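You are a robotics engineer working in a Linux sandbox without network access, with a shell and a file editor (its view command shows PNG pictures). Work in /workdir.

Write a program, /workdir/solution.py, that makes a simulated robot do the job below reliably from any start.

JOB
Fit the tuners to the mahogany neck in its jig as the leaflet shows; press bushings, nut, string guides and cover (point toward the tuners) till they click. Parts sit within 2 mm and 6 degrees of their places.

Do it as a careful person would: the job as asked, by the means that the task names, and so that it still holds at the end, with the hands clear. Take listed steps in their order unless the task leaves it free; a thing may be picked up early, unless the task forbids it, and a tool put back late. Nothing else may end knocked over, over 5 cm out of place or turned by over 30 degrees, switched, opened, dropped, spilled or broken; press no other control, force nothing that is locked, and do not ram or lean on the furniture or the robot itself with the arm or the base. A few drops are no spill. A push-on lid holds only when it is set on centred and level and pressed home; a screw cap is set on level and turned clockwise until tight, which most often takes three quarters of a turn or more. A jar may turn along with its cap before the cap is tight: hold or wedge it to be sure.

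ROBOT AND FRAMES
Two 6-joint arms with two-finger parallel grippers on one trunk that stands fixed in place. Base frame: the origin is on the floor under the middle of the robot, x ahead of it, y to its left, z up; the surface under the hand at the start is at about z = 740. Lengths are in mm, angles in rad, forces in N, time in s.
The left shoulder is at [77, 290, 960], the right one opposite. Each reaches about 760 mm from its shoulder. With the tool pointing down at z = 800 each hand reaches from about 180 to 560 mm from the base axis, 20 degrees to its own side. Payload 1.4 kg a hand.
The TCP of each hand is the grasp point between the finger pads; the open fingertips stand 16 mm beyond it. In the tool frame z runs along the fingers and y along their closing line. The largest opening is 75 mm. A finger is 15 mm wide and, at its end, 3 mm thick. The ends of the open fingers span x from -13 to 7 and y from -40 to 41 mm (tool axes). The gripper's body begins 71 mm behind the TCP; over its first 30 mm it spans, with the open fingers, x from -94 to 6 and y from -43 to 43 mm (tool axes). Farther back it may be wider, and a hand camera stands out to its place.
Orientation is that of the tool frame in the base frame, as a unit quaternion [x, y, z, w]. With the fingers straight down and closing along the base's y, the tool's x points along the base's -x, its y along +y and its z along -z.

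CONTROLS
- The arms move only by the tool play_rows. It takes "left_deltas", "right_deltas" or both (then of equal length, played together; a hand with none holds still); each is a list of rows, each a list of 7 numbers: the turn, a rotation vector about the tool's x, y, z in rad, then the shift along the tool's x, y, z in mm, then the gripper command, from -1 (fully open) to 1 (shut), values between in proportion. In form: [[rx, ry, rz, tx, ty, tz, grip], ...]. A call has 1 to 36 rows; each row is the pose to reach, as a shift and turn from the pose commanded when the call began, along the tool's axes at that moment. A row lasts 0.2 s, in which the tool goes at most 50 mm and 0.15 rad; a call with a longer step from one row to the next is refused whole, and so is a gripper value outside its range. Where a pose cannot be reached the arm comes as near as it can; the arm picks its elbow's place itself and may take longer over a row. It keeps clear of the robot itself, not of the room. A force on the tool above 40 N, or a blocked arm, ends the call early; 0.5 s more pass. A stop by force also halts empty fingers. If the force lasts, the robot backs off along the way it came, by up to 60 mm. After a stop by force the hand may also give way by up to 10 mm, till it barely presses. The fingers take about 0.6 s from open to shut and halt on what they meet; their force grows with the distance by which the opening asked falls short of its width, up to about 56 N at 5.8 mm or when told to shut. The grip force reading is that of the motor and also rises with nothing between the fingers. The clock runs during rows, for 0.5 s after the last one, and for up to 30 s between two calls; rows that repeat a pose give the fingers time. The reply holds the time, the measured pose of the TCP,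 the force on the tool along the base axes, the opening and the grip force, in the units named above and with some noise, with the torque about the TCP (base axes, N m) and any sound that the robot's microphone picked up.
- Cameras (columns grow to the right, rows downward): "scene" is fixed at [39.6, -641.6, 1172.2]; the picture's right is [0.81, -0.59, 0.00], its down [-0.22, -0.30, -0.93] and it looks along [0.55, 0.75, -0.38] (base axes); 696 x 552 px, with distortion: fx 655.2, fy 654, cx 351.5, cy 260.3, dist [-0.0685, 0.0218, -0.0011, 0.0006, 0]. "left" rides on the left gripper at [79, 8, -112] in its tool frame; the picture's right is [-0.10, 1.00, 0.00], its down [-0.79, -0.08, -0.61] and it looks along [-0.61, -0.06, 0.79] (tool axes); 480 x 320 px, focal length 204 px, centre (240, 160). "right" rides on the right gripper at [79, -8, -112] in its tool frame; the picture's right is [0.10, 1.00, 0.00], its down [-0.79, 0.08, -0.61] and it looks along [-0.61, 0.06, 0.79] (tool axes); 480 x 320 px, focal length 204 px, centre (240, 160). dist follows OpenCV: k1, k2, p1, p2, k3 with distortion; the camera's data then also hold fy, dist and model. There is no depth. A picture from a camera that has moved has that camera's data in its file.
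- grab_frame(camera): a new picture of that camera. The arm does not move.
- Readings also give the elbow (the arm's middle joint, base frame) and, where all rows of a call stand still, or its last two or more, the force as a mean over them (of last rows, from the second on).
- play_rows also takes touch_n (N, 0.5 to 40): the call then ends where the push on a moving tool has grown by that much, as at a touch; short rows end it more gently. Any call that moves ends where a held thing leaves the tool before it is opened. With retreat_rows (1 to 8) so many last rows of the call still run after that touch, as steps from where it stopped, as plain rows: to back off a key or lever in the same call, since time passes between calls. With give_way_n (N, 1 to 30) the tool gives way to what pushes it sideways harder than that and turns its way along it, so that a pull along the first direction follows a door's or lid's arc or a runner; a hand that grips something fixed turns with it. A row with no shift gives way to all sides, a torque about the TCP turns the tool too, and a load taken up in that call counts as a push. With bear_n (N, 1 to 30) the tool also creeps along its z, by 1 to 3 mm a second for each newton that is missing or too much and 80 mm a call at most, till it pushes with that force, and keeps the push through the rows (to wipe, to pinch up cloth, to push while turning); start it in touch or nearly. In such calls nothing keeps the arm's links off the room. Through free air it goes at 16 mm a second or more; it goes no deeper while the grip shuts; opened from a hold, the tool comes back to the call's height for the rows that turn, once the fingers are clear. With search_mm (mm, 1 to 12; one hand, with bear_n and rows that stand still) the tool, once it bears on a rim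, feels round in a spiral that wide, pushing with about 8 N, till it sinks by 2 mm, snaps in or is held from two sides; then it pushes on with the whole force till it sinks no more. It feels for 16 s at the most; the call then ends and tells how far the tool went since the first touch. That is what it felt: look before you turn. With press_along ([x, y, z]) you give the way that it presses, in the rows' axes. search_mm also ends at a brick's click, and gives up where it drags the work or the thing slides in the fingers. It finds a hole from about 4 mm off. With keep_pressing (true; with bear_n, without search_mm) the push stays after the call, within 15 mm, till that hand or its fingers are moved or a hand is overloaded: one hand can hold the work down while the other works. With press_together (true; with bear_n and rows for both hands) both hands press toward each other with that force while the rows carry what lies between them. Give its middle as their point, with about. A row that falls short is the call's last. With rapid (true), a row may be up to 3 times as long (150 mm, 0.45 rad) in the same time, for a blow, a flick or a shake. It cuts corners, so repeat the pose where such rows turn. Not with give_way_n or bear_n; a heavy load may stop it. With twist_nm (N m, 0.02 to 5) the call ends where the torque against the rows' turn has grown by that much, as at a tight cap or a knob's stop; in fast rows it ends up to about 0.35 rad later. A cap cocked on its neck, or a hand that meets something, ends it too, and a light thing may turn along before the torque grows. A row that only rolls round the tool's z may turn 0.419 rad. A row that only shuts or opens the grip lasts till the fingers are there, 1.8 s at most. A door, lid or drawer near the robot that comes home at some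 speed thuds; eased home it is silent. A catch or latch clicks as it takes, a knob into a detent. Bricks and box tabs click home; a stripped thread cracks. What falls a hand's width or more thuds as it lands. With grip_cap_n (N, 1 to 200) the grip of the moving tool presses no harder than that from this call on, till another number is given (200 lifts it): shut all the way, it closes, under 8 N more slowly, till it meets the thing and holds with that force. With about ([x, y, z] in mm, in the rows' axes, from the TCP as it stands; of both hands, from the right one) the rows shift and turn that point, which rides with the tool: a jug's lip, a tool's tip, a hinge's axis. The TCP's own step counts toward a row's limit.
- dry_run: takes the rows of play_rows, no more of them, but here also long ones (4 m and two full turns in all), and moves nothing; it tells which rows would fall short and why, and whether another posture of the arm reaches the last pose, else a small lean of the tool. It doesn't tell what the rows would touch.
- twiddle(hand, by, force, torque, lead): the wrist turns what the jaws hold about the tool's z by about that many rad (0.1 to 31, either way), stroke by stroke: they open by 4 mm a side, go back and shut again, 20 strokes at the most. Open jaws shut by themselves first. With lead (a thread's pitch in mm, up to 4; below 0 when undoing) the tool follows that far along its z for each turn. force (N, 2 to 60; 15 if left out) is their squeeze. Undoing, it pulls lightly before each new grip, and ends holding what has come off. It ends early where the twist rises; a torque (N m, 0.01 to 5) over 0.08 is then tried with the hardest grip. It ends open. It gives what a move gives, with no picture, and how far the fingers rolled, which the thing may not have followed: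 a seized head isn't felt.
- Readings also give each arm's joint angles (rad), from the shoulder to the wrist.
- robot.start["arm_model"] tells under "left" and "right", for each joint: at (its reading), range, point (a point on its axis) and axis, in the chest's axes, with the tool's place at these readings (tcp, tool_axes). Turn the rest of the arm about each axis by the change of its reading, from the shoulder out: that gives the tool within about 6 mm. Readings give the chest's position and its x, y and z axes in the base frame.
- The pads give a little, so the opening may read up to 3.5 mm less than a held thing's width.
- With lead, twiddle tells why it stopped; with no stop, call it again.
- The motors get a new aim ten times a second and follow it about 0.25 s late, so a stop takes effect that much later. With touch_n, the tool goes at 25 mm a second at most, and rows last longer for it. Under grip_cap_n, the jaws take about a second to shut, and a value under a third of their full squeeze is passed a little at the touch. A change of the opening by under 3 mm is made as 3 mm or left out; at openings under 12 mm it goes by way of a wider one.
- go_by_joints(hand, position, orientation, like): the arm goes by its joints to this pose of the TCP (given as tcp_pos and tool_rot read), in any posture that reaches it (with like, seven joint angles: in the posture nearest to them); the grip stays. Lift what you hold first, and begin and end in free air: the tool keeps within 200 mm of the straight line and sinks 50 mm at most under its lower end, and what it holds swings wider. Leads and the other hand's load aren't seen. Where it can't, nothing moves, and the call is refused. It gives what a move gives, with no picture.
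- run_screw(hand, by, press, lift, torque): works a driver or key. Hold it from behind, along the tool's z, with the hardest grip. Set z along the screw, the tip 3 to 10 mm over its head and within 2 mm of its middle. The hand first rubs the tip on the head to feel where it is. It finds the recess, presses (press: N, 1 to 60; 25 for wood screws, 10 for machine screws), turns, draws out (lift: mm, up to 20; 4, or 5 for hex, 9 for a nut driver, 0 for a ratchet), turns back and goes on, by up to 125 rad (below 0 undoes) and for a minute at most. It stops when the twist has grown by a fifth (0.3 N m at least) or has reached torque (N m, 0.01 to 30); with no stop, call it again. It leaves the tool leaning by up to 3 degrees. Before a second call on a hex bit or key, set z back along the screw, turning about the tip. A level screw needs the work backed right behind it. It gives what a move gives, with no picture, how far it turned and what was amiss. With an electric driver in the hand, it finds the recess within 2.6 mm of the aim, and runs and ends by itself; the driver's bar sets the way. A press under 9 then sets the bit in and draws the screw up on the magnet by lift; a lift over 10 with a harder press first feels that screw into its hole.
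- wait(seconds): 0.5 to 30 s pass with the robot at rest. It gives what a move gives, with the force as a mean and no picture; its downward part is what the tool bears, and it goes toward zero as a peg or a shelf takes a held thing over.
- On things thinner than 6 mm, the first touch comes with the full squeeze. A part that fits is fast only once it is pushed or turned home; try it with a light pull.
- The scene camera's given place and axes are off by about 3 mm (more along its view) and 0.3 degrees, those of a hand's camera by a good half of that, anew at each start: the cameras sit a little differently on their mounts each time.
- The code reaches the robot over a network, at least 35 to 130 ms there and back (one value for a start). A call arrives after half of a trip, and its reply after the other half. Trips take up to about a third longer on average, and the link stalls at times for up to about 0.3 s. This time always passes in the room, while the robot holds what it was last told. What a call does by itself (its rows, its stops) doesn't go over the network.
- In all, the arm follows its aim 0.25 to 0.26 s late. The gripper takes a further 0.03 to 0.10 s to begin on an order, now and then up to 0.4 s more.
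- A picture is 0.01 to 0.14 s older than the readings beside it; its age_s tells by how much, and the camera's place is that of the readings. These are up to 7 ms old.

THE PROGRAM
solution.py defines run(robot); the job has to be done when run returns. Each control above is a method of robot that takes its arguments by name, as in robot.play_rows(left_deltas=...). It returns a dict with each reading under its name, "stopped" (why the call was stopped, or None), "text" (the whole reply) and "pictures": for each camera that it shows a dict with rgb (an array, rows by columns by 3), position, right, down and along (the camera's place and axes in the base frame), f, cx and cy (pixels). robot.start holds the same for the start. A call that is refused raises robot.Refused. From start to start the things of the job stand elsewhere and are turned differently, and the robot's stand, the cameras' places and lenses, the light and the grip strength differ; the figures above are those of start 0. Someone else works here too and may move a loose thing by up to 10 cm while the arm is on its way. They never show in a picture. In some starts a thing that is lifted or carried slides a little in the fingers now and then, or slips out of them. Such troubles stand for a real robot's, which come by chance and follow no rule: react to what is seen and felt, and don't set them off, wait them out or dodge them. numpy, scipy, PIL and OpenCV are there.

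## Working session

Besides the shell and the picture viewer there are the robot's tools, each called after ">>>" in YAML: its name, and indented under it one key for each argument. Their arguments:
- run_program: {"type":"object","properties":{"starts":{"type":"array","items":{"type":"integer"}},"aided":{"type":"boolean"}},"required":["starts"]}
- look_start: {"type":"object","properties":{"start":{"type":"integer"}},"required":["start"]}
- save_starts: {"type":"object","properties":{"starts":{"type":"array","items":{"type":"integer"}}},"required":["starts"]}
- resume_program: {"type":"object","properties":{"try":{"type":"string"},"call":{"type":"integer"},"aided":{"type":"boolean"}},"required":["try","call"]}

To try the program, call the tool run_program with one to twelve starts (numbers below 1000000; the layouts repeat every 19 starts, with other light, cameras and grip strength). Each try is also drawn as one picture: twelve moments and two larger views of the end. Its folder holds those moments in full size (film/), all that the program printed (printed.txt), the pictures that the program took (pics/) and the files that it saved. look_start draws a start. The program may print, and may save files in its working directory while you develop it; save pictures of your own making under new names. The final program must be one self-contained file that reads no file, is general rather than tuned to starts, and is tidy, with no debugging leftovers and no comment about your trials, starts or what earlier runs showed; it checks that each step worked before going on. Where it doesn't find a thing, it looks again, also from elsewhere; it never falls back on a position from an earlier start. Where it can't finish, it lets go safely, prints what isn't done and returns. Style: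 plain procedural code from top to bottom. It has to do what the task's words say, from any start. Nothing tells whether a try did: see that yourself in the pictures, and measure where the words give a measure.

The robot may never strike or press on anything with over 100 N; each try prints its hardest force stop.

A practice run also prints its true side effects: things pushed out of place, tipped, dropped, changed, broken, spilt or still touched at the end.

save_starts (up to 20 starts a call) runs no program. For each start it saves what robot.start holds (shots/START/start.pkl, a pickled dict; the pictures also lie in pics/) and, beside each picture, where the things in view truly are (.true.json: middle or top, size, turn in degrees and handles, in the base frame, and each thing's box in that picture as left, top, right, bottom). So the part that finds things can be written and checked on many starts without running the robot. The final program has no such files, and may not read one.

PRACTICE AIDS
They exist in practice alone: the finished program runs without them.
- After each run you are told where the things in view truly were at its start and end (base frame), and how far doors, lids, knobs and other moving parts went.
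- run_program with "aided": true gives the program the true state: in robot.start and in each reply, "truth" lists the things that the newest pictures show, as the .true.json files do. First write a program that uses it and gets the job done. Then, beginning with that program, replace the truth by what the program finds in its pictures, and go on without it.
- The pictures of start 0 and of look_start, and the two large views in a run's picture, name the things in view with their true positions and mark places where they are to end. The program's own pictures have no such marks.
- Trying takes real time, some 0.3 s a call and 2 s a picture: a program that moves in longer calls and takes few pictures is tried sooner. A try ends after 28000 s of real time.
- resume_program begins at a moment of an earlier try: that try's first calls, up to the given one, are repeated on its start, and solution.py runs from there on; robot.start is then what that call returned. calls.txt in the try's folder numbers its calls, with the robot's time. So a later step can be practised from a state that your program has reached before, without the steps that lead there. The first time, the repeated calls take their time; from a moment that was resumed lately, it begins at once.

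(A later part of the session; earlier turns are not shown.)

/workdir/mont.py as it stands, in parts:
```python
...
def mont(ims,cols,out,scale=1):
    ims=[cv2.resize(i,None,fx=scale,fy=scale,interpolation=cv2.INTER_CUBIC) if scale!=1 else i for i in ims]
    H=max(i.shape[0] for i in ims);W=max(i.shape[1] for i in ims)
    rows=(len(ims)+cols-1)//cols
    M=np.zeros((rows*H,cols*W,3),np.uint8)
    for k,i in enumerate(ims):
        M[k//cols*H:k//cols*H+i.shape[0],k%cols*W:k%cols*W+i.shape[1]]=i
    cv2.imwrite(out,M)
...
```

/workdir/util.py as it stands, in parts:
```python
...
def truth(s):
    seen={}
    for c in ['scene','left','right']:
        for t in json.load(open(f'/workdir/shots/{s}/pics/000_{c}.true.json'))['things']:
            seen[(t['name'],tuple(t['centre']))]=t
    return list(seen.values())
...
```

View /workdir/v/a.png

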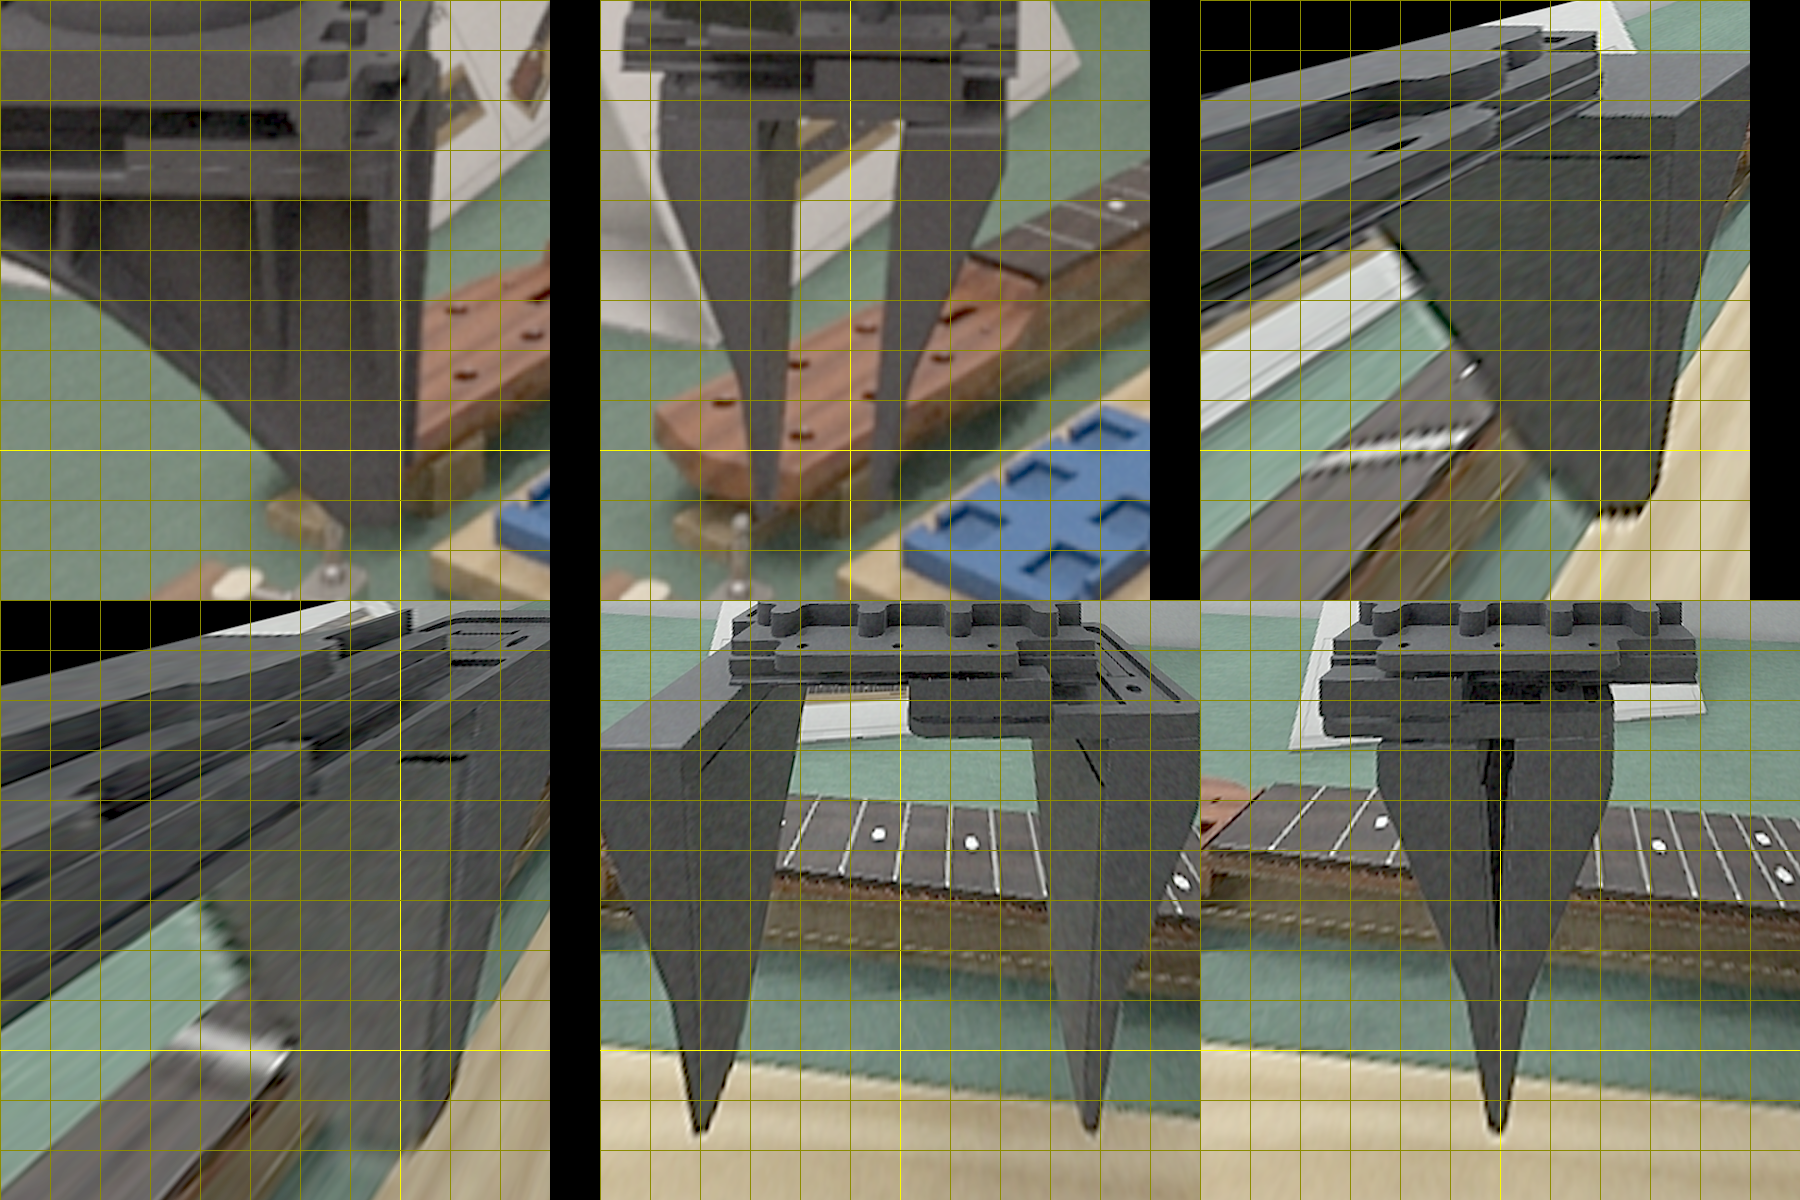

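```bash
cd /workdir; ls; cat dev.py; ls runs
```

```text
__pycache__
ba0.py
ba1.py
ba2.pkl
ba2.py
ba3.pkl
ba3.py
dev.py
km.pkl
km.py
km2.py
mont.py
pics
plot.py
runs
shots
solution.py
start0
t.py
util.py
v
import numpy as np, os, time, pickle
from scipy.spatial.transform import Rotation as Rot
np.set_printoptions(precision=2,suppress=True,linewidth=160)
SIDE={'left':1.,'right':-1.}
def rotv(v): return Rot.from_rotvec(v).as_matrix()
def vec(R): return Rot.from_matrix(R).as_rotvec()
def Rdown(yaw=0,pitch=0,roll=0):
    return Rot.from_euler('ZYX',[yaw,-pitch,roll],degrees=True).as_matrix()@np.diag([-1.,1,-1])
def T(R,p):
    M=np.eye(4);M[:3,:3]=R;M[:3,3]=p;return M
IDX=[0,1,3,4,5,6]
def fk_model(m,q,frames=False):
    M=np.eye(4);out=[]
    for k,i in enumerate(IDX):
        a=np.array(m['axis'][i]);a/=np.linalg.norm(a);p=np.array(m['point'][i])+[0,0,960]
        out.append((M[:3,:3]@a,M[:3,:3]@p+M[:3,3]))
        R=rotv(a*(q[k]-m['at'][i]));M=M@T(R,p-R@p)
    E=M@T(Rot.from_matrix(np.array(m['tool_axes']).T).as_matrix(),np.array(m['tcp'])+[0,0,960])
    return (E,out) if frames else E
LO=np.array([-2.583,-1.536,0.035,-1.536,0.035,-2.059]);HI=np.array([3.019,2.059,3.054,1.536,3.107,2.059])
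def ik(h,R,p):
    s=SIDE[h];z=R[:,2]
    W=p+R@[-43.,0,-167.]-[60,300*s,960]
    a=np.arctan2(W[1],W[0]);e=np.array([np.cos(a),np.sin(a),0]);n=np.array([-e[1],e[0],0])
    phi=np.arctan2(z@e,z[2])%(2*np.pi)
    q5=np.pi/2+np.arcsin(np.clip(z@n,-1,1))*s
    a5=-np.cos(phi)*e+np.sin(phi)*np.array([0,0,1.])
    q6=np.arctan2(a5@R[:,1],-a5@R[:,0])
    r=np.hypot(W[0],W[1])-20-73.5*np.sin(phi);zz=W[2]-73.5*np.cos(phi)
    d=np.hypot(r,zz);c=(d*d-264**2-252.2**2)/(2*264*252.2)
    if abs(c)>1: return None
    b=np.arccos(c);q2=np.arctan2(r,zz)-np.arctan2(252.2*np.sin(b),264+252.2*np.cos(b));q3=b+0.2402
    return np.array([-s*a,q2,q3,phi-q2-q3,q5,-s*q6])
def feasible(h,R,p,m=.08):
    q=ik(h,R,np.array(p,float))
    return q is not None and (q>LO+m).all() and (q<HI-m).all() and q[2]>0.5
class Dev:
    def __init__(s,robot):
        s.r=robot;s.last=robot.start;s.log=[];s.g={'left':-1,'right':-1}
    def pose(s,h):
        return Rot.from_quat(s.last[h+'_tool_rot']).as_matrix(),np.array(s.last[h+'_tcp_pos'])
    def rows(s,h,rows,**k):
        s.last=s.r.play_rows(**{h+'_deltas':[[float(x) for x in w] for w in rows]},**k);return s.last
    def move(s,h,p,R=None,g=None,step=30,hold=1,**k):
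        if g is not None: s.g[h]=g
        R0,p0=s.pose(h);p=np.array(p,float);R=R0 if R is None else R
        d=R0.T@(p-p0);rv=vec(R0.T@R)
        n=int(max(np.linalg.norm(d)/step,np.linalg.norm(rv)/0.13))+1
        rows=[[*(rv*k/n),*(d*k/n),s.g[h]] for k in range(1,n+1)]
        r=s.rows(h,rows+[rows[-1]]*hold,**k)
        if r['stopped'] or np.linalg.norm(s.pose(h)[1]-p)>20: print('!!',h,p,s.pose(h)[1],r['stopped'],s.extra(r))
        return r
    def extra(s,r):
        return [l for l in r['text'].split('\n') if not l.startswith(('left_','right_','chest','time_s','left joints','right joints'))]
    def pic(s,c,tag=''):
        r=s.r.grab_frame(camera=c)
        s.log.append(dict(cam=c,tag=tag,pic=r['pictures'][c],read={k:v for k,v in s.last.items() if k not in('pictures','text','truth')},truth=r.get('truth')))
        return r
    def save(s):
        pickle.dump(dict(log=s.log,start=s.r.start),open('log.pkl','wb'))
002_start1
003_start0
004_start0
004_start1
004_start2
004_start9
005_start0
005_start10
005_start17
006_start0
006_start9
007_start0
```

```bash
cd /workdir; cat util.py mont.py ba0.py ba1.py km2.py
```

```text
import pickle,cv2,json,numpy as np
from mont import mont
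def start(s): return pickle.load(open(f'/workdir/shots/{s}/start.pkl','rb'))
def truth(s):
    seen={}
    for c in ['scene','left','right']:
        for t in json.load(open(f'/workdir/shots/{s}/pics/000_{c}.true.json'))['things']:
            seen[(t['name'],tuple(t['centre']))]=t
    return list(seen.values())
def proj(p,X):
    X=np.asarray(X,float)-p['position']
    z=X@p['along'];x=X@p['right']/z;y=X@p['down']/z
    if 'dist' in p:
        k1,k2,p1,p2,k3=p['dist'];r=x*x+y*y;g=1+r*(k1+r*(k2+r*k3))
        x,y=x*g+2*p1*x*y+p2*(r+2*x*x),y*g+p1*(r+2*y*y)+2*p2*x*y
    return np.stack([p['f']*x+p['cx'],p.get('fy',p['f'])*y+p['cy']],-1)
import sys,cv2,numpy as np
def mont(ims,cols,out,scale=1):
    ims=[cv2.resize(i,None,fx=scale,fy=scale,interpolation=cv2.INTER_CUBIC) if scale!=1 else i for i in ims]
    H=max(i.shape[0] for i in ims);W=max(i.shape[1] for i in ims)
    rows=(len(ims)+cols-1)//cols
    M=np.zeros((rows*H,cols*W,3),np.uint8)
    for k,i in enumerate(ims):
        M[k//cols*H:k//cols*H+i.shape[0],k%cols*W:k%cols*W+i.shape[1]]=i
    cv2.imwrite(out,M)
if __name__=='__main__':
    mont([cv2.imread(f) for f in sys.argv[4:]],int(sys.argv[2]),sys.argv[1],float(sys.argv[3]))
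from util import *
from dev import *
from scipy.ndimage import map_coordinates, gaussian_filter
from scipy.optimize import least_squares
# rects: cx, cy, hx, hy, ztop  (origin = nest centre)
G0=dict(jig=[0,242,52,316,753],nest=[0,0,36,63,760],strip=[-130,193,24,260,749],board=[2,-182,130,75,749],cork=[0,520,36,26,769])
def samples(G):
    P=[];N=[];C=[];Dr=[]
    for name,(cx,cy,hx,hy,z) in G.items():
        for ax in (0,1):
            for sg in (-1,1):
                L=(hy,hx)[ax]; n=int(round(G0[name][3-ax]*2/5))
                t=np.linspace(-1,1,n)*(L-3)
                p=np.zeros((n,3));p[:,2]=z
                p[:,ax]=(cx,cy)[ax]+sg*(hx,hy)[ax];p[:,1-ax]=(cx,cy)[1-ax]+t
                nn=np.zeros((n,3));nn[:,ax]=sg;d=np.zeros((n,3));d[:,1-ax]=1
                P.append(p);N.append(nn);Dr.append(d);C+=[name]*n
    return np.vstack(P),np.vstack(N),np.vstack(Dr),np.array(C)
def cam_of(p):
    R=np.array([p['right'],p['down'],p['along']]).T
    return T(Rot.from_matrix(R).as_matrix(),p['position'])
HAND=dict(f=204.,cx=240.,cy=160.)
def pr(M,X,p=HAND):
    Y=(X-M[:3,3])@M[:3,:3]
    z=np.maximum(Y[:,2],1);x=Y[:,0]/z;y=Y[:,1]/z
    if 'dist' in p:
        k1,k2,p1,p2,k3=p['dist'];r=np.minimum(x*x+y*y,2);g=1+r*(k1+r*(k2+r*k3))
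        x,y=x*g+2*p1*x*y+p2*(r+2*x*x),y*g+p1*(r+2*y*y)+2*p2*x*y
    return np.c_[p['f']*x+p['cx']-.5,p.get('fy',p['f'])*y+p['cy']-.5],Y[:,2]
def upd(M,x): return T(M[:3,:3]@rotv(x[:3]),M[:3,3]+x[3:6])
if __name__=='__main__':
    L=pickle.load(open('runs/004_start0/log.pkl','rb'))['log']
    p=L[0]['pic'];im=p['rgb'].astype(int)
    m=(im[...,2]-im[...,0]>35)
    v,u=np.nonzero(m);print(u.mean(),v.mean(),len(u))
    d=p['along']+p['right']*(u.mean()-p['cx'])/p['f']+p['down']*(v.mean()-p['cy'])/p['f']
    o=p['position']+d*(757-p['position'][2])/d[2];o[2]=0;print(o)
    P,N,Dr,C=samples(G0);ims=[]
    for e in L[1:73:8]:
        im=e['pic']['rgb'][:,:,::-1].copy()
        uv,z=pr(cam_of(e['pic']),P+o)
        for (u,v),zz in zip(uv,z):
            if zz>10 and abs(u)<1e4 and abs(v)<1e4: cv2.circle(im,(int(u),int(v)),1,(0,0,255),-1)
        ims.append(im)
    mont(ims,3,'v/a.png')
from ba0 import *
import sys
GM0=np.zeros((320,480),np.uint8)
cv2.fillPoly(GM0,[np.array([[182,120],[195,125],[195,222],[283,222],[284,120],[300,120],[405,228],[360,320],[115,320],[76,230]])],1)
def balance(rgb):
    f=rgb.astype(np.float32)+2
    l=np.log(f)
    g=(l[...,1]-l[...,0]>.15)&(l[...,1]-l[...,2]>0)&(f[...,1]>40)
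    return l-np.median(l[g],0)   # log colour against the mat
def classes(l):
    a=l[...,0]-l[...,1];b=l[...,2]-l[...,1];v=l[...,1]
    return a,b,v
def inside_ok(c,name):
    a,b,v=classes(c)
    wood=(a>.5)
    return np.where(name=='nest',b>.35,np.where(name=='jig',(a>.25)&(b<-.03)&(v>-.1),np.where(name=='cork',(a>.45)&(v>-.4),(a>.36)&(v>-.8)&(v<.45))))
def measure(l,lin,M,P,N,Dr,C,rng,K=HAND):
    H,W=l.shape[:2];GM=GM0 if W==480 else np.zeros((H,W),np.uint8)
    uv,z=pr(M,P,K);u2,_=pr(M,P+Dr*.1,K);u3,_=pr(M,P+N*.1,K)
    t=u2-uv;t/=np.linalg.norm(t,axis=1,keepdims=True)+1e-9;n=np.c_[-t[:,1],t[:,0]];w=((u3-uv)*n).sum(1);n*=np.sign(w)[:,None]
    ok=(z>30)&(z<(520 if W==480 else 5000))&(uv[:,0]>3)&(uv[:,0]<W-4)&(uv[:,1]>3)&(uv[:,1]<H-4)&(abs(w)>(.025 if W==480 else .008))
    i=np.nonzero(ok)[0];i=i[GM[uv[i,1].astype(int),uv[i,0].astype(int)]==0]
    if len(i)==0: return i,uv[i],n[i],1
    s=np.arange(-rng-3,rng+3.01,.5)
    X=(uv[i,None]+n[i,None]*s[None,:,None]).astype(np.float32)
    L=cv2.remap(l,X[...,0],X[...,1],cv2.INTER_LINEAR,borderMode=cv2.BORDER_REPLICATE)
    I=cv2.remap(lin,X[...,0],X[...,1],cv2.INTER_LINEAR,borderMode=cv2.BORDER_REPLICATE)
    ch=np.where((C[i]=='nest')[:,None],I[...,2]-I[...,0],np.where((C[i]=='cork')[:,None],I[...,0],I[...,0]))
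    g=np.zeros_like(ch);g[:,2:-2]=ch[:,:-4]-ch[:,4:]
    ins=inside_ok(L,C[i][:,None])
    good=np.zeros_like(ins);good[:,6:-6]=ins[:,1:-11]&(ch[:,11:-1]<.8*ch[:,1:-11])
    pk=np.zeros_like(ins);pk[:,1:-1]=(g[:,1:-1]>=g[:,:-2])&(g[:,1:-1]>g[:,2:])&(g[:,1:-1]>10)
    gm=cv2.remap(GM,X[...,0],X[...,1],cv2.INTER_NEAREST)==0
    sc=np.where(good&pk&gm,g*np.exp(-.5*(s/rng*1.3)**2),0)
    k=sc.argmax(1);r=np.arange(len(i));f=sc[r,k]>0;k=k[f];r=r[f]
    d=s[k]+.25*(g[r,k-1]-g[r,k+1])/(g[r,k-1]-2*g[r,k]+g[r,k+1]-1e-9)
    i2=i[r];return i2,uv[i2]+n[i2]*d[:,None],n[i2],len(i)
def fit(rgb,M0,S,ranges=(30,24,16,10,6,3,2),M=None):
    P,N,Dr,C=S;l=balance(rgb);lin=rgb.astype(np.float32)
    x=np.zeros(6) if M is None else np.r_[vec(M0[:3,:3].T@M[:3,:3]),M[:3,3]-M0[:3,3]]
    for rng in ranges:
        i,q,n,tot=measure(l,lin,upd(M0,x),P,N,Dr,C,rng)
        if len(i)<10: return None
        sg=max(rng/5,.3)
        def res(x):
            e=((pr(upd(M0,x),P[i])[0]-q)*n).sum(1)/sg
            return np.r_[np.sign(e)*np.sqrt(np.log1p(e*e)),x[:3]/.04,x[3:]/10]
        r=least_squares(res,x,x_scale=[.005]*3+[1]*3,max_nfev=15);x=r.x
    e=((pr(upd(M0,x),P[i])[0]-q)*n).sum(1)
    cov=np.linalg.inv(r.jac.T@r.jac)
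    return dict(M=upd(M0,x),i=i,q=q,n=n,e=e,tot=tot,sd=np.sqrt(np.diag(cov)))
def origin(p):
    im=p['rgb'].astype(int);m=(im[...,2]-im[...,0]>35)
    k,lab,st,ce=cv2.connectedComponentsWithStats(m.astype(np.uint8));j=1+st[1:,4].argmax()
    v,u=np.nonzero(lab==j)
    d=p['along']+p['right']*((u-p['cx'])/p['f'])[:,None]+p['down']*((v-p['cy'])/p['f'])[:,None]
    o=p['position']+d*((757-p['position'][2])/d[:,2])[:,None]
    o=(np.percentile(o,3,0)+np.percentile(o,97,0))/2;o[2]=0;return o
if __name__=='__main__':
    out={}
    for s in [0,1,2,9]:
        L=pickle.load(open(f'runs/004_start{s}/log.pkl','rb'))['log']
        o=origin(L[0]['pic']);print(s,o)
        P,N,Dr,C=samples(G0);ims=[];F=[]
        for e in L[1:]:
            M0=cam_of(e['pic']);r=fit(e['pic']['rgb'],M0,(P+o,N,Dr,C));F.append(r)
            im=e['pic']['rgb'][:,:,::-1].copy()
            if r:
              uv,z=pr(r['M'],P+o)
              for (u,v),zz in zip(uv,z):
                if zz>10 and abs(u)<1e4 and abs(v)<1e4: cv2.circle(im,(int(u),int(v)),1,(0,0,255),-1)
              cv2.putText(im,'%d/%d'%((abs(r['e'])<1).sum(),r['tot']),(200,300),0,.7,(0,255,255),2)
            ims.append(im)
        print(' '.join('%.1f'%((abs(r['e'])<1).sum()/r['tot']) if r else '-' for r in F))
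        out[s]=(o,F)
        if s==0: mont(ims[::8],3,'v/a.png')
    pickle.dump(out,open('ba1.pkl','wb'))
from ba2 import *
D=pickle.load(open('km.pkl','rb'))
def twist(a,p,c): return np.r_[a,np.cross(a,c-p)]   # world rot, shift at point c
def feats(e,prev):
    E,ax=fk_model(e['m'],e['q'],True);c=e['Tr'][:3,3];R=e['Tr'][:3,:3]
    J=np.array([twist(a,p,c) for a,p in ax]).T
    # gravity torque: point masses
    pts=[p for a,p in ax];W=c+R@[-43,0,-167.]
    ms=[(1,1.2,(pts[1]+pts[2])/2),(2,1.,(pts[2]+pts[3])/2),(3,.45,(pts[3]+W)/2),(4,.4,W+R@[0,0,20.]),(5,.7,c+R@[-35,0,-90.])]
    tau=np.array([sum(np.dot(np.cross(x-p,[0,0,-9.81e-3*m]),a) for k,m,x in ms if k>=j) for j,(a,p) in enumerate(ax)])
    sg=np.sign(e['q']-prev)
    F={'off':(J,[.03]*6),'grav':((J*tau)[:,1:5],[.01,.01,.03,.03]),'back':(J*sg,[.005]*6),'gain':(J*(e['q']-[0,.6,1.4,1,1.57,0]),[.01]*6),
       'mount':(np.block([[R,0*R],[0*R,R]]),[.01]*3+[3]*3),
       'base':(np.array([twist(a,pts[0],c) for a in np.eye(3)]+[np.r_[0,0,0,a] for a in np.eye(3)]).T,[.01]*3+[5]*3),
       'sgn':((J*np.tanh(tau/.1))[:,3:5],[.01]*2),
       'len':(np.array([np.r_[0,0,0,(b-a)/np.linalg.norm(b-a)] for a,b in((pts[1],pts[2]),(pts[2],pts[3]),(pts[3],W))]).T,[2]*3)}
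    return F,tau
def run(keys,show=False):
  allr=[]
  for s in D:
    for h,L in D[s].items():
        A=[];y=[];Hs=[];prev=L[0]['q']*0
        for e in L:
            F,tau=feats(e,prev);prev=e['q']
            Tt=e['M']@np.linalg.inv(e['M0'])@e['Tr']
            yy=np.r_[vec(Tt[:3,:3]@e['Tr'][:3,:3].T),Tt[:3,3]-e['Tr'][:3,3]]
            Rc=e['M'][:3,:3];d=e['M'][:3,3]-Tt[:3,3];B=np.block([[Rc.T,np.zeros((3,3))],[-np.cross(np.eye(3),d),np.eye(3)]])
            B[3:,:3]=np.array([np.cross(a,d) for a in np.eye(3)]).T
            Cm=np.linalg.inv(B.T@e['H']@B+1e-9*np.eye(6))
            if e['n']<100: continue
            A.append(np.hstack([F[k][0] for k in keys]));y.append(yy);Hs.append(Cm)
        sd=np.concatenate([F[k][1] for k in keys]);w=np.ones(len(A))
        for it in range(5):
            Wi=[np.linalg.inv(c+np.diag([.002**2]*3+[.4**2]*3)) for c in Hs]
            x=np.linalg.solve(sum(ww*a.T@W@a for ww,a,W in zip(w,A,Wi))+np.diag(1/sd**2),sum(ww*a.T@W@yy for ww,a,W,yy in zip(w,A,Wi,y)))
            r=np.array([yy-a@x for a,yy in zip(A,y)]);w=np.array([1/(1+rr@W@rr/20) for rr,W in zip(r,Wi)])
        good=np.array([np.sqrt(np.diag(c))[3:].max()<.4 for c in Hs]);allr.append(r[good])
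        if show: print(s,h,good.sum(),np.round(x*np.where(sd<.5,57.3,1),2))
  r=np.vstack(allr);print(keys,len(r),np.median(abs(r),0)*1.48*np.r_[[57.3]*3,[1]*3])
if __name__=='__main__':
  for k in (['off'],['off','mount'],['off','mount','base'],['off','mount','base','grav'],['off','mount','base','back'],['off','mount','base','gain'],['off','mount','base','grav','back'],['off','mount','base','grav','back','sgn'],['off','mount','base','grav','back','sgn','gain','len']): run(k)
  run(['off','grav','back','mount','base'],True)
```

View /workdir/start0/pics/000_scene.png

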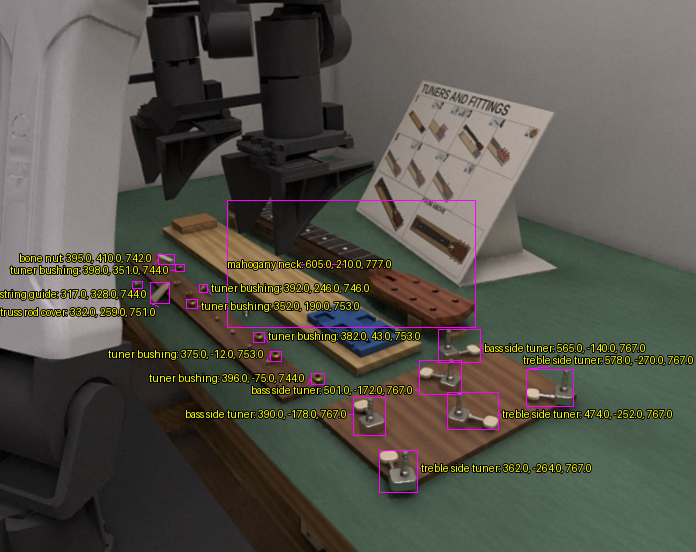

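```bash
cd /workdir; cat > t.py <<'E'
from util import *
import pickle
for s in (0,17,10):
    D=pickle.load(open(f'runs/005_start{s}/log.pkl','rb'));L=D['log']
    print(s,len(L),[(i,e['cam'][0],e['tag']) for i,e in enumerate(L)])
print(D['start'].keys())
print(D['start']['arm_model']['left'])
for t in truth(0): print(t)
E
python t.py; ls pics v | head -50
```

```text
0 49 [(0, 's', ''), (1, 's', ''), (2, 'l', 'bone nut'), (3, 'l', 'bone nut'), (4, 'l', 'bone nut'), (5, 'l', 'bone nut'), (6, 'l', 'bone nut'), (7, 'l', 'bone nut'), (8, 'l', 'tuner bushing'), (9, 'l', 'tuner bushing'), (10, 'l', 'tuner bushing'), (11, 'l', 'tuner bushing'), (12, 'l', 'tuner bushing'), (13, 'l', 'tuner bushing'), (14, 'l', 'string guide'), (15, 'l', 'string guide'), (16, 'l', 'string guide'), (17, 'l', 'string guide'), (18, 'l', 'string guide'), (19, 'l', 'string guide'), (20, 'l', 'truss rod cover'), (21, 'l', 'truss rod cover'), (22, 'l', 'truss rod cover'), (23, 'l', 'truss rod cover'), (24, 'l', 'truss rod cover'), (25, 'l', 'truss rod cover'), (26, 'l', 'tuner bushing'), (27, 'l', 'tuner bushing'), (28, 'l', 'tuner bushing'), (29, 'l', 'tuner bushing'), (30, 'l', 'tuner bushing'), (31, 'l', 'tuner bushing'), (32, 'l', 'neck'), (33, 'l', 'neck'), (34, 'l', 'neck'), (35, 'r', 'treble side tuner'), (36, 'r', 'treble side tuner'), (37, 'r', 'treble side tuner'), (38, 'r', 'treble side tuner'), (39, 'r', 'treble side tuner'), (40, 'r', 'bass side tuner'), (41, 'r', 'bass side tuner'), (42, 'r', 'bass side tuner'), (43, 'r', 'bass side tuner'), (44, 'r', 'bass side tuner'), (45, 'r', 'bass side tuner'), (46, 'r', 'nest'), (47, 'r', 'nest'), (48, 'r', 'nest')]
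17 60 [(0, 's', ''), (1, 's', ''), (2, 'l', 'bone nut'), (3, 'l', 'bone nut'), (4, 'l', 'bone nut'), (5, 'l', 'bone nut'), (6, 'l', 'bone nut'), (7, 'l', 'bone nut'), (8, 'l', 'truss rod cover'), (9, 'l', 'truss rod cover'), (10, 'l', 'truss rod cover'), (11, 'l', 'truss rod cover'), (12, 'l', 'truss rod cover'), (13, 'l', 'truss rod cover'), (14, 'l', 'tuner bushing'), (15, 'l', 'tuner bushing'), (16, 'l', 'tuner bushing'), (17, 'l', 'tuner bushing'), (18, 'l', 'tuner bushing'), (19, 'l', 'tuner bushing'), (20, 'l', 'string guide'), (21, 'l', 'string guide'), (22, 'l', 'string guide'), (23, 'l', 'string guide'), (24, 'l', 'string guide'), (25, 'l', 'neck'), (26, 'l', 'neck'), (27, 'l', 'neck'), (28, 'l', 'neck'), (29, 'l', 'neck'), (30, 'l', 'neck'), (31, 'r', 'treble side tuner'), (32, 'r', 'treble side tuner'), (33, 'r', 'treble side tuner'), (34, 'r', 'treble side tuner'), (35, 'r', 'treble side tuner'), (36, 'r', 'treble side tuner'), (37, 'r', 'treble side tuner'), (38, 'r', 'treble side tuner'), (39, 'r', 'treble side tuner'), (40, 'r', 'treble side tuner'), (41, 'r', 'treble side tuner'), (42, 'r', 'treble side tuner'), (43, 'r', 'treble side tuner'), (44, 'r', 'treble side tuner'), (45, 'r', 'treble side tuner'), (46, 'r', 'treble side tuner'), (47, 'r', 'bass side tuner'), (48, 'r', 'bass side tuner'), (49, 'r', 'bass side tuner'), (50, 'r', 'bass side tuner'), (51, 'r', 'bass side tuner'), (52, 'r', 'bass side tuner'), (53, 'r', 'nest'), (54, 'r', 'nest'), (55, 'r', 'nest'), (56, 'r', 'nest'), (57, 'r', 'neck'), (58, 'r', 'neck'), (59, 'r', 'neck')]
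10 57 [(0, 's', ''), (1, 's', ''), (2, 'l', 'bone nut'), (3, 'l', 'bone nut'), (4, 'l', 'bone nut'), (5, 'l', 'bone nut'), (6, 'l', 'bone nut'), (7, 'l', 'bone nut'), (8, 'l', 'string guide'), (9, 'l', 'string guide'), (10, 'l', 'string guide'), (11, 'l', 'string guide'), (12, 'l', 'string guide'), (13, 'l', 'string guide'), (14, 'l', 'truss rod cover'), (15, 'l', 'truss rod cover'), (16, 'l', 'truss rod cover'), (17, 'l', 'truss rod cover'), (18, 'l', 'truss rod cover'), (19, 'l', 'truss rod cover'), (20, 'l', 'tuner bushing'), (21, 'l', 'tuner bushing'), (22, 'l', 'tuner bushing'), (23, 'l', 'tuner bushing'), (24, 'l', 'tuner bushing'), (25, 'l', 'tuner bushing'), (26, 'l', 'neck'), (27, 'l', 'neck'), (28, 'l', 'neck'), (29, 'l', 'neck'), (30, 'r', 'treble side tuner'), (31, 'r', 'treble side tuner'), (32, 'r', 'treble side tuner'), (33, 'r', 'treble side tuner'), (34, 'r', 'treble side tuner'), (35, 'r', 'treble side tuner'), (36, 'r', 'treble side tuner'), (37, 'r', 'treble side tuner'), (38, 'r', 'treble side tuner'), (39, 'r', 'treble side tuner'), (40, 'r', 'treble side tuner'), (41, 'r', 'treble side tuner'), (42, 'r', 'treble side tuner'), (43, 'r', 'treble side tuner'), (44, 'r', 'treble side tuner'), (45, 'r', 'treble side tuner'), (46, 'r', 'treble side tuner'), (47, 'r', 'bass side tuner'), (48, 'r', 'bass side tuner'), (49, 'r', 'bass side tuner'), (50, 'r', 'bass side tuner'), (51, 'r', 'bass side tuner'), (52, 'r', 'nest'), (53, 'r', 'nest'), (54, 'r', 'nest'), (55, 'r', 'neck'), (56, 'r', 'neck')]
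dict_keys(['stopped', 'text', 'time_s', 'left_tcp_pos', 'left_tool_rot', 'left_ft_force', 'left_moment', 'left_grip_width', 'left_finger_force', 'left_joint angles', 'left_elbow', 'right_tcp_pos', 'right_tool_rot', 'right_ft_force', 'right_moment', 'right_grip_width', 'right_finger_force', 'right_joint angles', 'right_elbow', 'chest position', 'chest axes', 'head pan, tilt', 'truth', 'pictures', 'arm_model'])
{'at': [0.21101, 0.13369, 0.0, 1.59907, 1.40639, 1.56573, 0.21118], 'range': [[-2.58309, 3.01942], [-1.53589, 2.05949], [0.0, 0.0], [0.03491, 3.05433], [-1.53589, 1.53589], [0.03491, 3.10669], [-2.05949, 2.05949]], 'point': [[60.0, 300.0, -40.9], [79.6, 295.8, 0.0], [79.6, 295.8, 0.0], [113.9, 288.4, 261.6], [359.8, 235.8, 281.4], [398.6, 227.5, 207.5], [360.1, 235.5, 172.1]], 'axis': [[0.0, 0.0, -1.0], [0.2094, 0.9778, 0.0], [0.0, 0.0, 0.0], [0.2094, 0.9778, 0.0], [0.2094, 0.9778, 0.0], [0.9778, -0.2094, 0.0025], [-0.0014, 0.0055, 1.0]], 'slides': [False, False, False, False, False, False, False], 'tcp': [316.3, 234.8, 41.0], 'tool_axes': [[-1.0, -0.0001, -0.0014], [-0.0001, 1.0, -0.0055], [0.0014, -0.0055, -1.0]]}
{'name': 'mahogany neck', 'centre': [605.0, 210.0, 777.0], 'size': [618.0, 78.0, 27.0], 'yaw': -89.0, 'tilt': 0, 'foot_top_z': [764.0, 791.0], 'box': [234, 189, 480, 229]}
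{'name': 'bass side tuner', 'centre': [390.0, -178.0, 767.0], 'size': [27.0, 50.0, 37.0], 'yaw': -9.0, 'tilt': 0, 'foot_top_z': [749.0, 786.0], 'box': [179, 96, 210, 118]}
{'name': 'bass side tuner', 'centre': [501.0, -172.0, 767.0], 'size': [27.0, 50.0, 37.0], 'yaw': 24.0, 'tilt': 0, 'foot_top_z': [749.0, 786.0], 'box': [188, 154, 215, 172]}
{'name': 'bass side tuner', 'centre': [565.0, -140.0, 767.0], 'size': [27.0, 50.0, 37.0], 'yaw': -104.0, 'tilt': 0, 'foot_top_z': [749.0, 786.0], 'box': [210, 173, 226, 191]}
{'name': 'treble side tuner', 'centre': [362.0, -264.0, 767.0], 'size': [27.0, 50.0, 37.0], 'yaw': -27.0, 'tilt': 0, 'foot_top_z': [749.0, 786.0], 'box': [118, 73, 157, 97]}
{'name': 'treble side tuner', 'centre': [474.0, -252.0, 767.0], 'size': [27.0, 50.0, 37.0], 'yaw': -153.0, 'tilt': 0, 'foot_top_z': [749.0, 786.0], 'box': [149, 136, 172, 155]}
{'name': 'treble side tuner', 'centre': [578.0, -270.0, 767.0], 'size': [27.0, 50.0, 37.0], 'yaw': 39.0, 'tilt': 0, 'foot_top_z': [749.0, 786.0]}
{'name': 'tuner bushing', 'centre': [352.0, 190.0, 753.0], 'size': [14.0, 14.0, 9.0], 'yaw': 86.0, 'tilt': 0, 'foot_top_z': [749.0, 758.0], 'box': [417, 99, 429, 109]}
{'name': 'tuner bushing', 'centre': [398.0, 351.0, 744.0], 'size': [14.0, 14.0, 9.0], 'yaw': 168.0, 'tilt': 0, 'foot_top_z': [740.0, 749.0]}
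{'name': 'tuner bushing', 'centre': [396.0, -75.0, 744.0], 'size': [14.0, 14.0, 9.0], 'yaw': -90.0, 'tilt': 0, 'foot_top_z': [740.0, 749.0], 'box': [252, 110, 260, 118]}
{'name': 'tuner bushing', 'centre': [382.0, 43.0, 753.0], 'size': [14.0, 14.0, 9.0], 'yaw': 158.0, 'tilt': 0, 'foot_top_z': [749.0, 758.0], 'box': [322, 110, 332, 119]}
{'name': 'tuner bushing', 'centre': [392.0, 246.0, 746.0], 'size': [14.0, 14.0, 9.0], 'yaw': 94.0, 'tilt': 63, 'foot_top_z': [737.0, 754.0], 'box': [429, 123, 441, 128]}
{'name': 'tuner bushing', 'centre': [375.0, -12.0, 753.0], 'size': [14.0, 14.0, 9.0], 'yaw': -56.0, 'tilt': 0, 'foot_top_z': [749.0, 758.0], 'box': [291, 103, 301, 112]}
{'name': 'bone nut', 'centre': [395.0, 410.0, 742.0], 'size': [5.0, 43.0, 10.0], 'yaw': 178.0, 'tilt': 90, 'foot_top_z': [740.0, 745.0]}
{'name': 'truss rod cover', 'centre': [332.0, 259.0, 751.0], 'size': [36.0, 21.0, 9.0], 'yaw': 0.0, 'tilt': 38, 'foot_top_z': [736.0, 765.0], 'box': [465, 82, 480, 106]}
{'name': 'string guide', 'centre': [317.0, 328.0, 744.0], 'size': [11.0, 11.0, 16.0], 'yaw': 25.0, 'tilt': 73, 'foot_top_z': [736.0, 751.0]}
pics:

v:
a.png
b.png
c.png
```

```bash
cd /workdir; cat > t.py <<'E'
from util import *
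import pickle
L=pickle.load(open(f'runs/005_start0/log.pkl','rb'))['log']
mont([L[i]['pic']['rgb'][:,:,::-1] for i in (32,33,46,47)],2,'v/a.png',1.9)
L=pickle.load(open(f'runs/005_start17/log.pkl','rb'))['log']
mont([L[i]['pic']['rgb'][:,:,::-1] for i in (25,27,57,58)],2,'v/b.png',1.9)
E
python t.py
```

```text
(no output)
```

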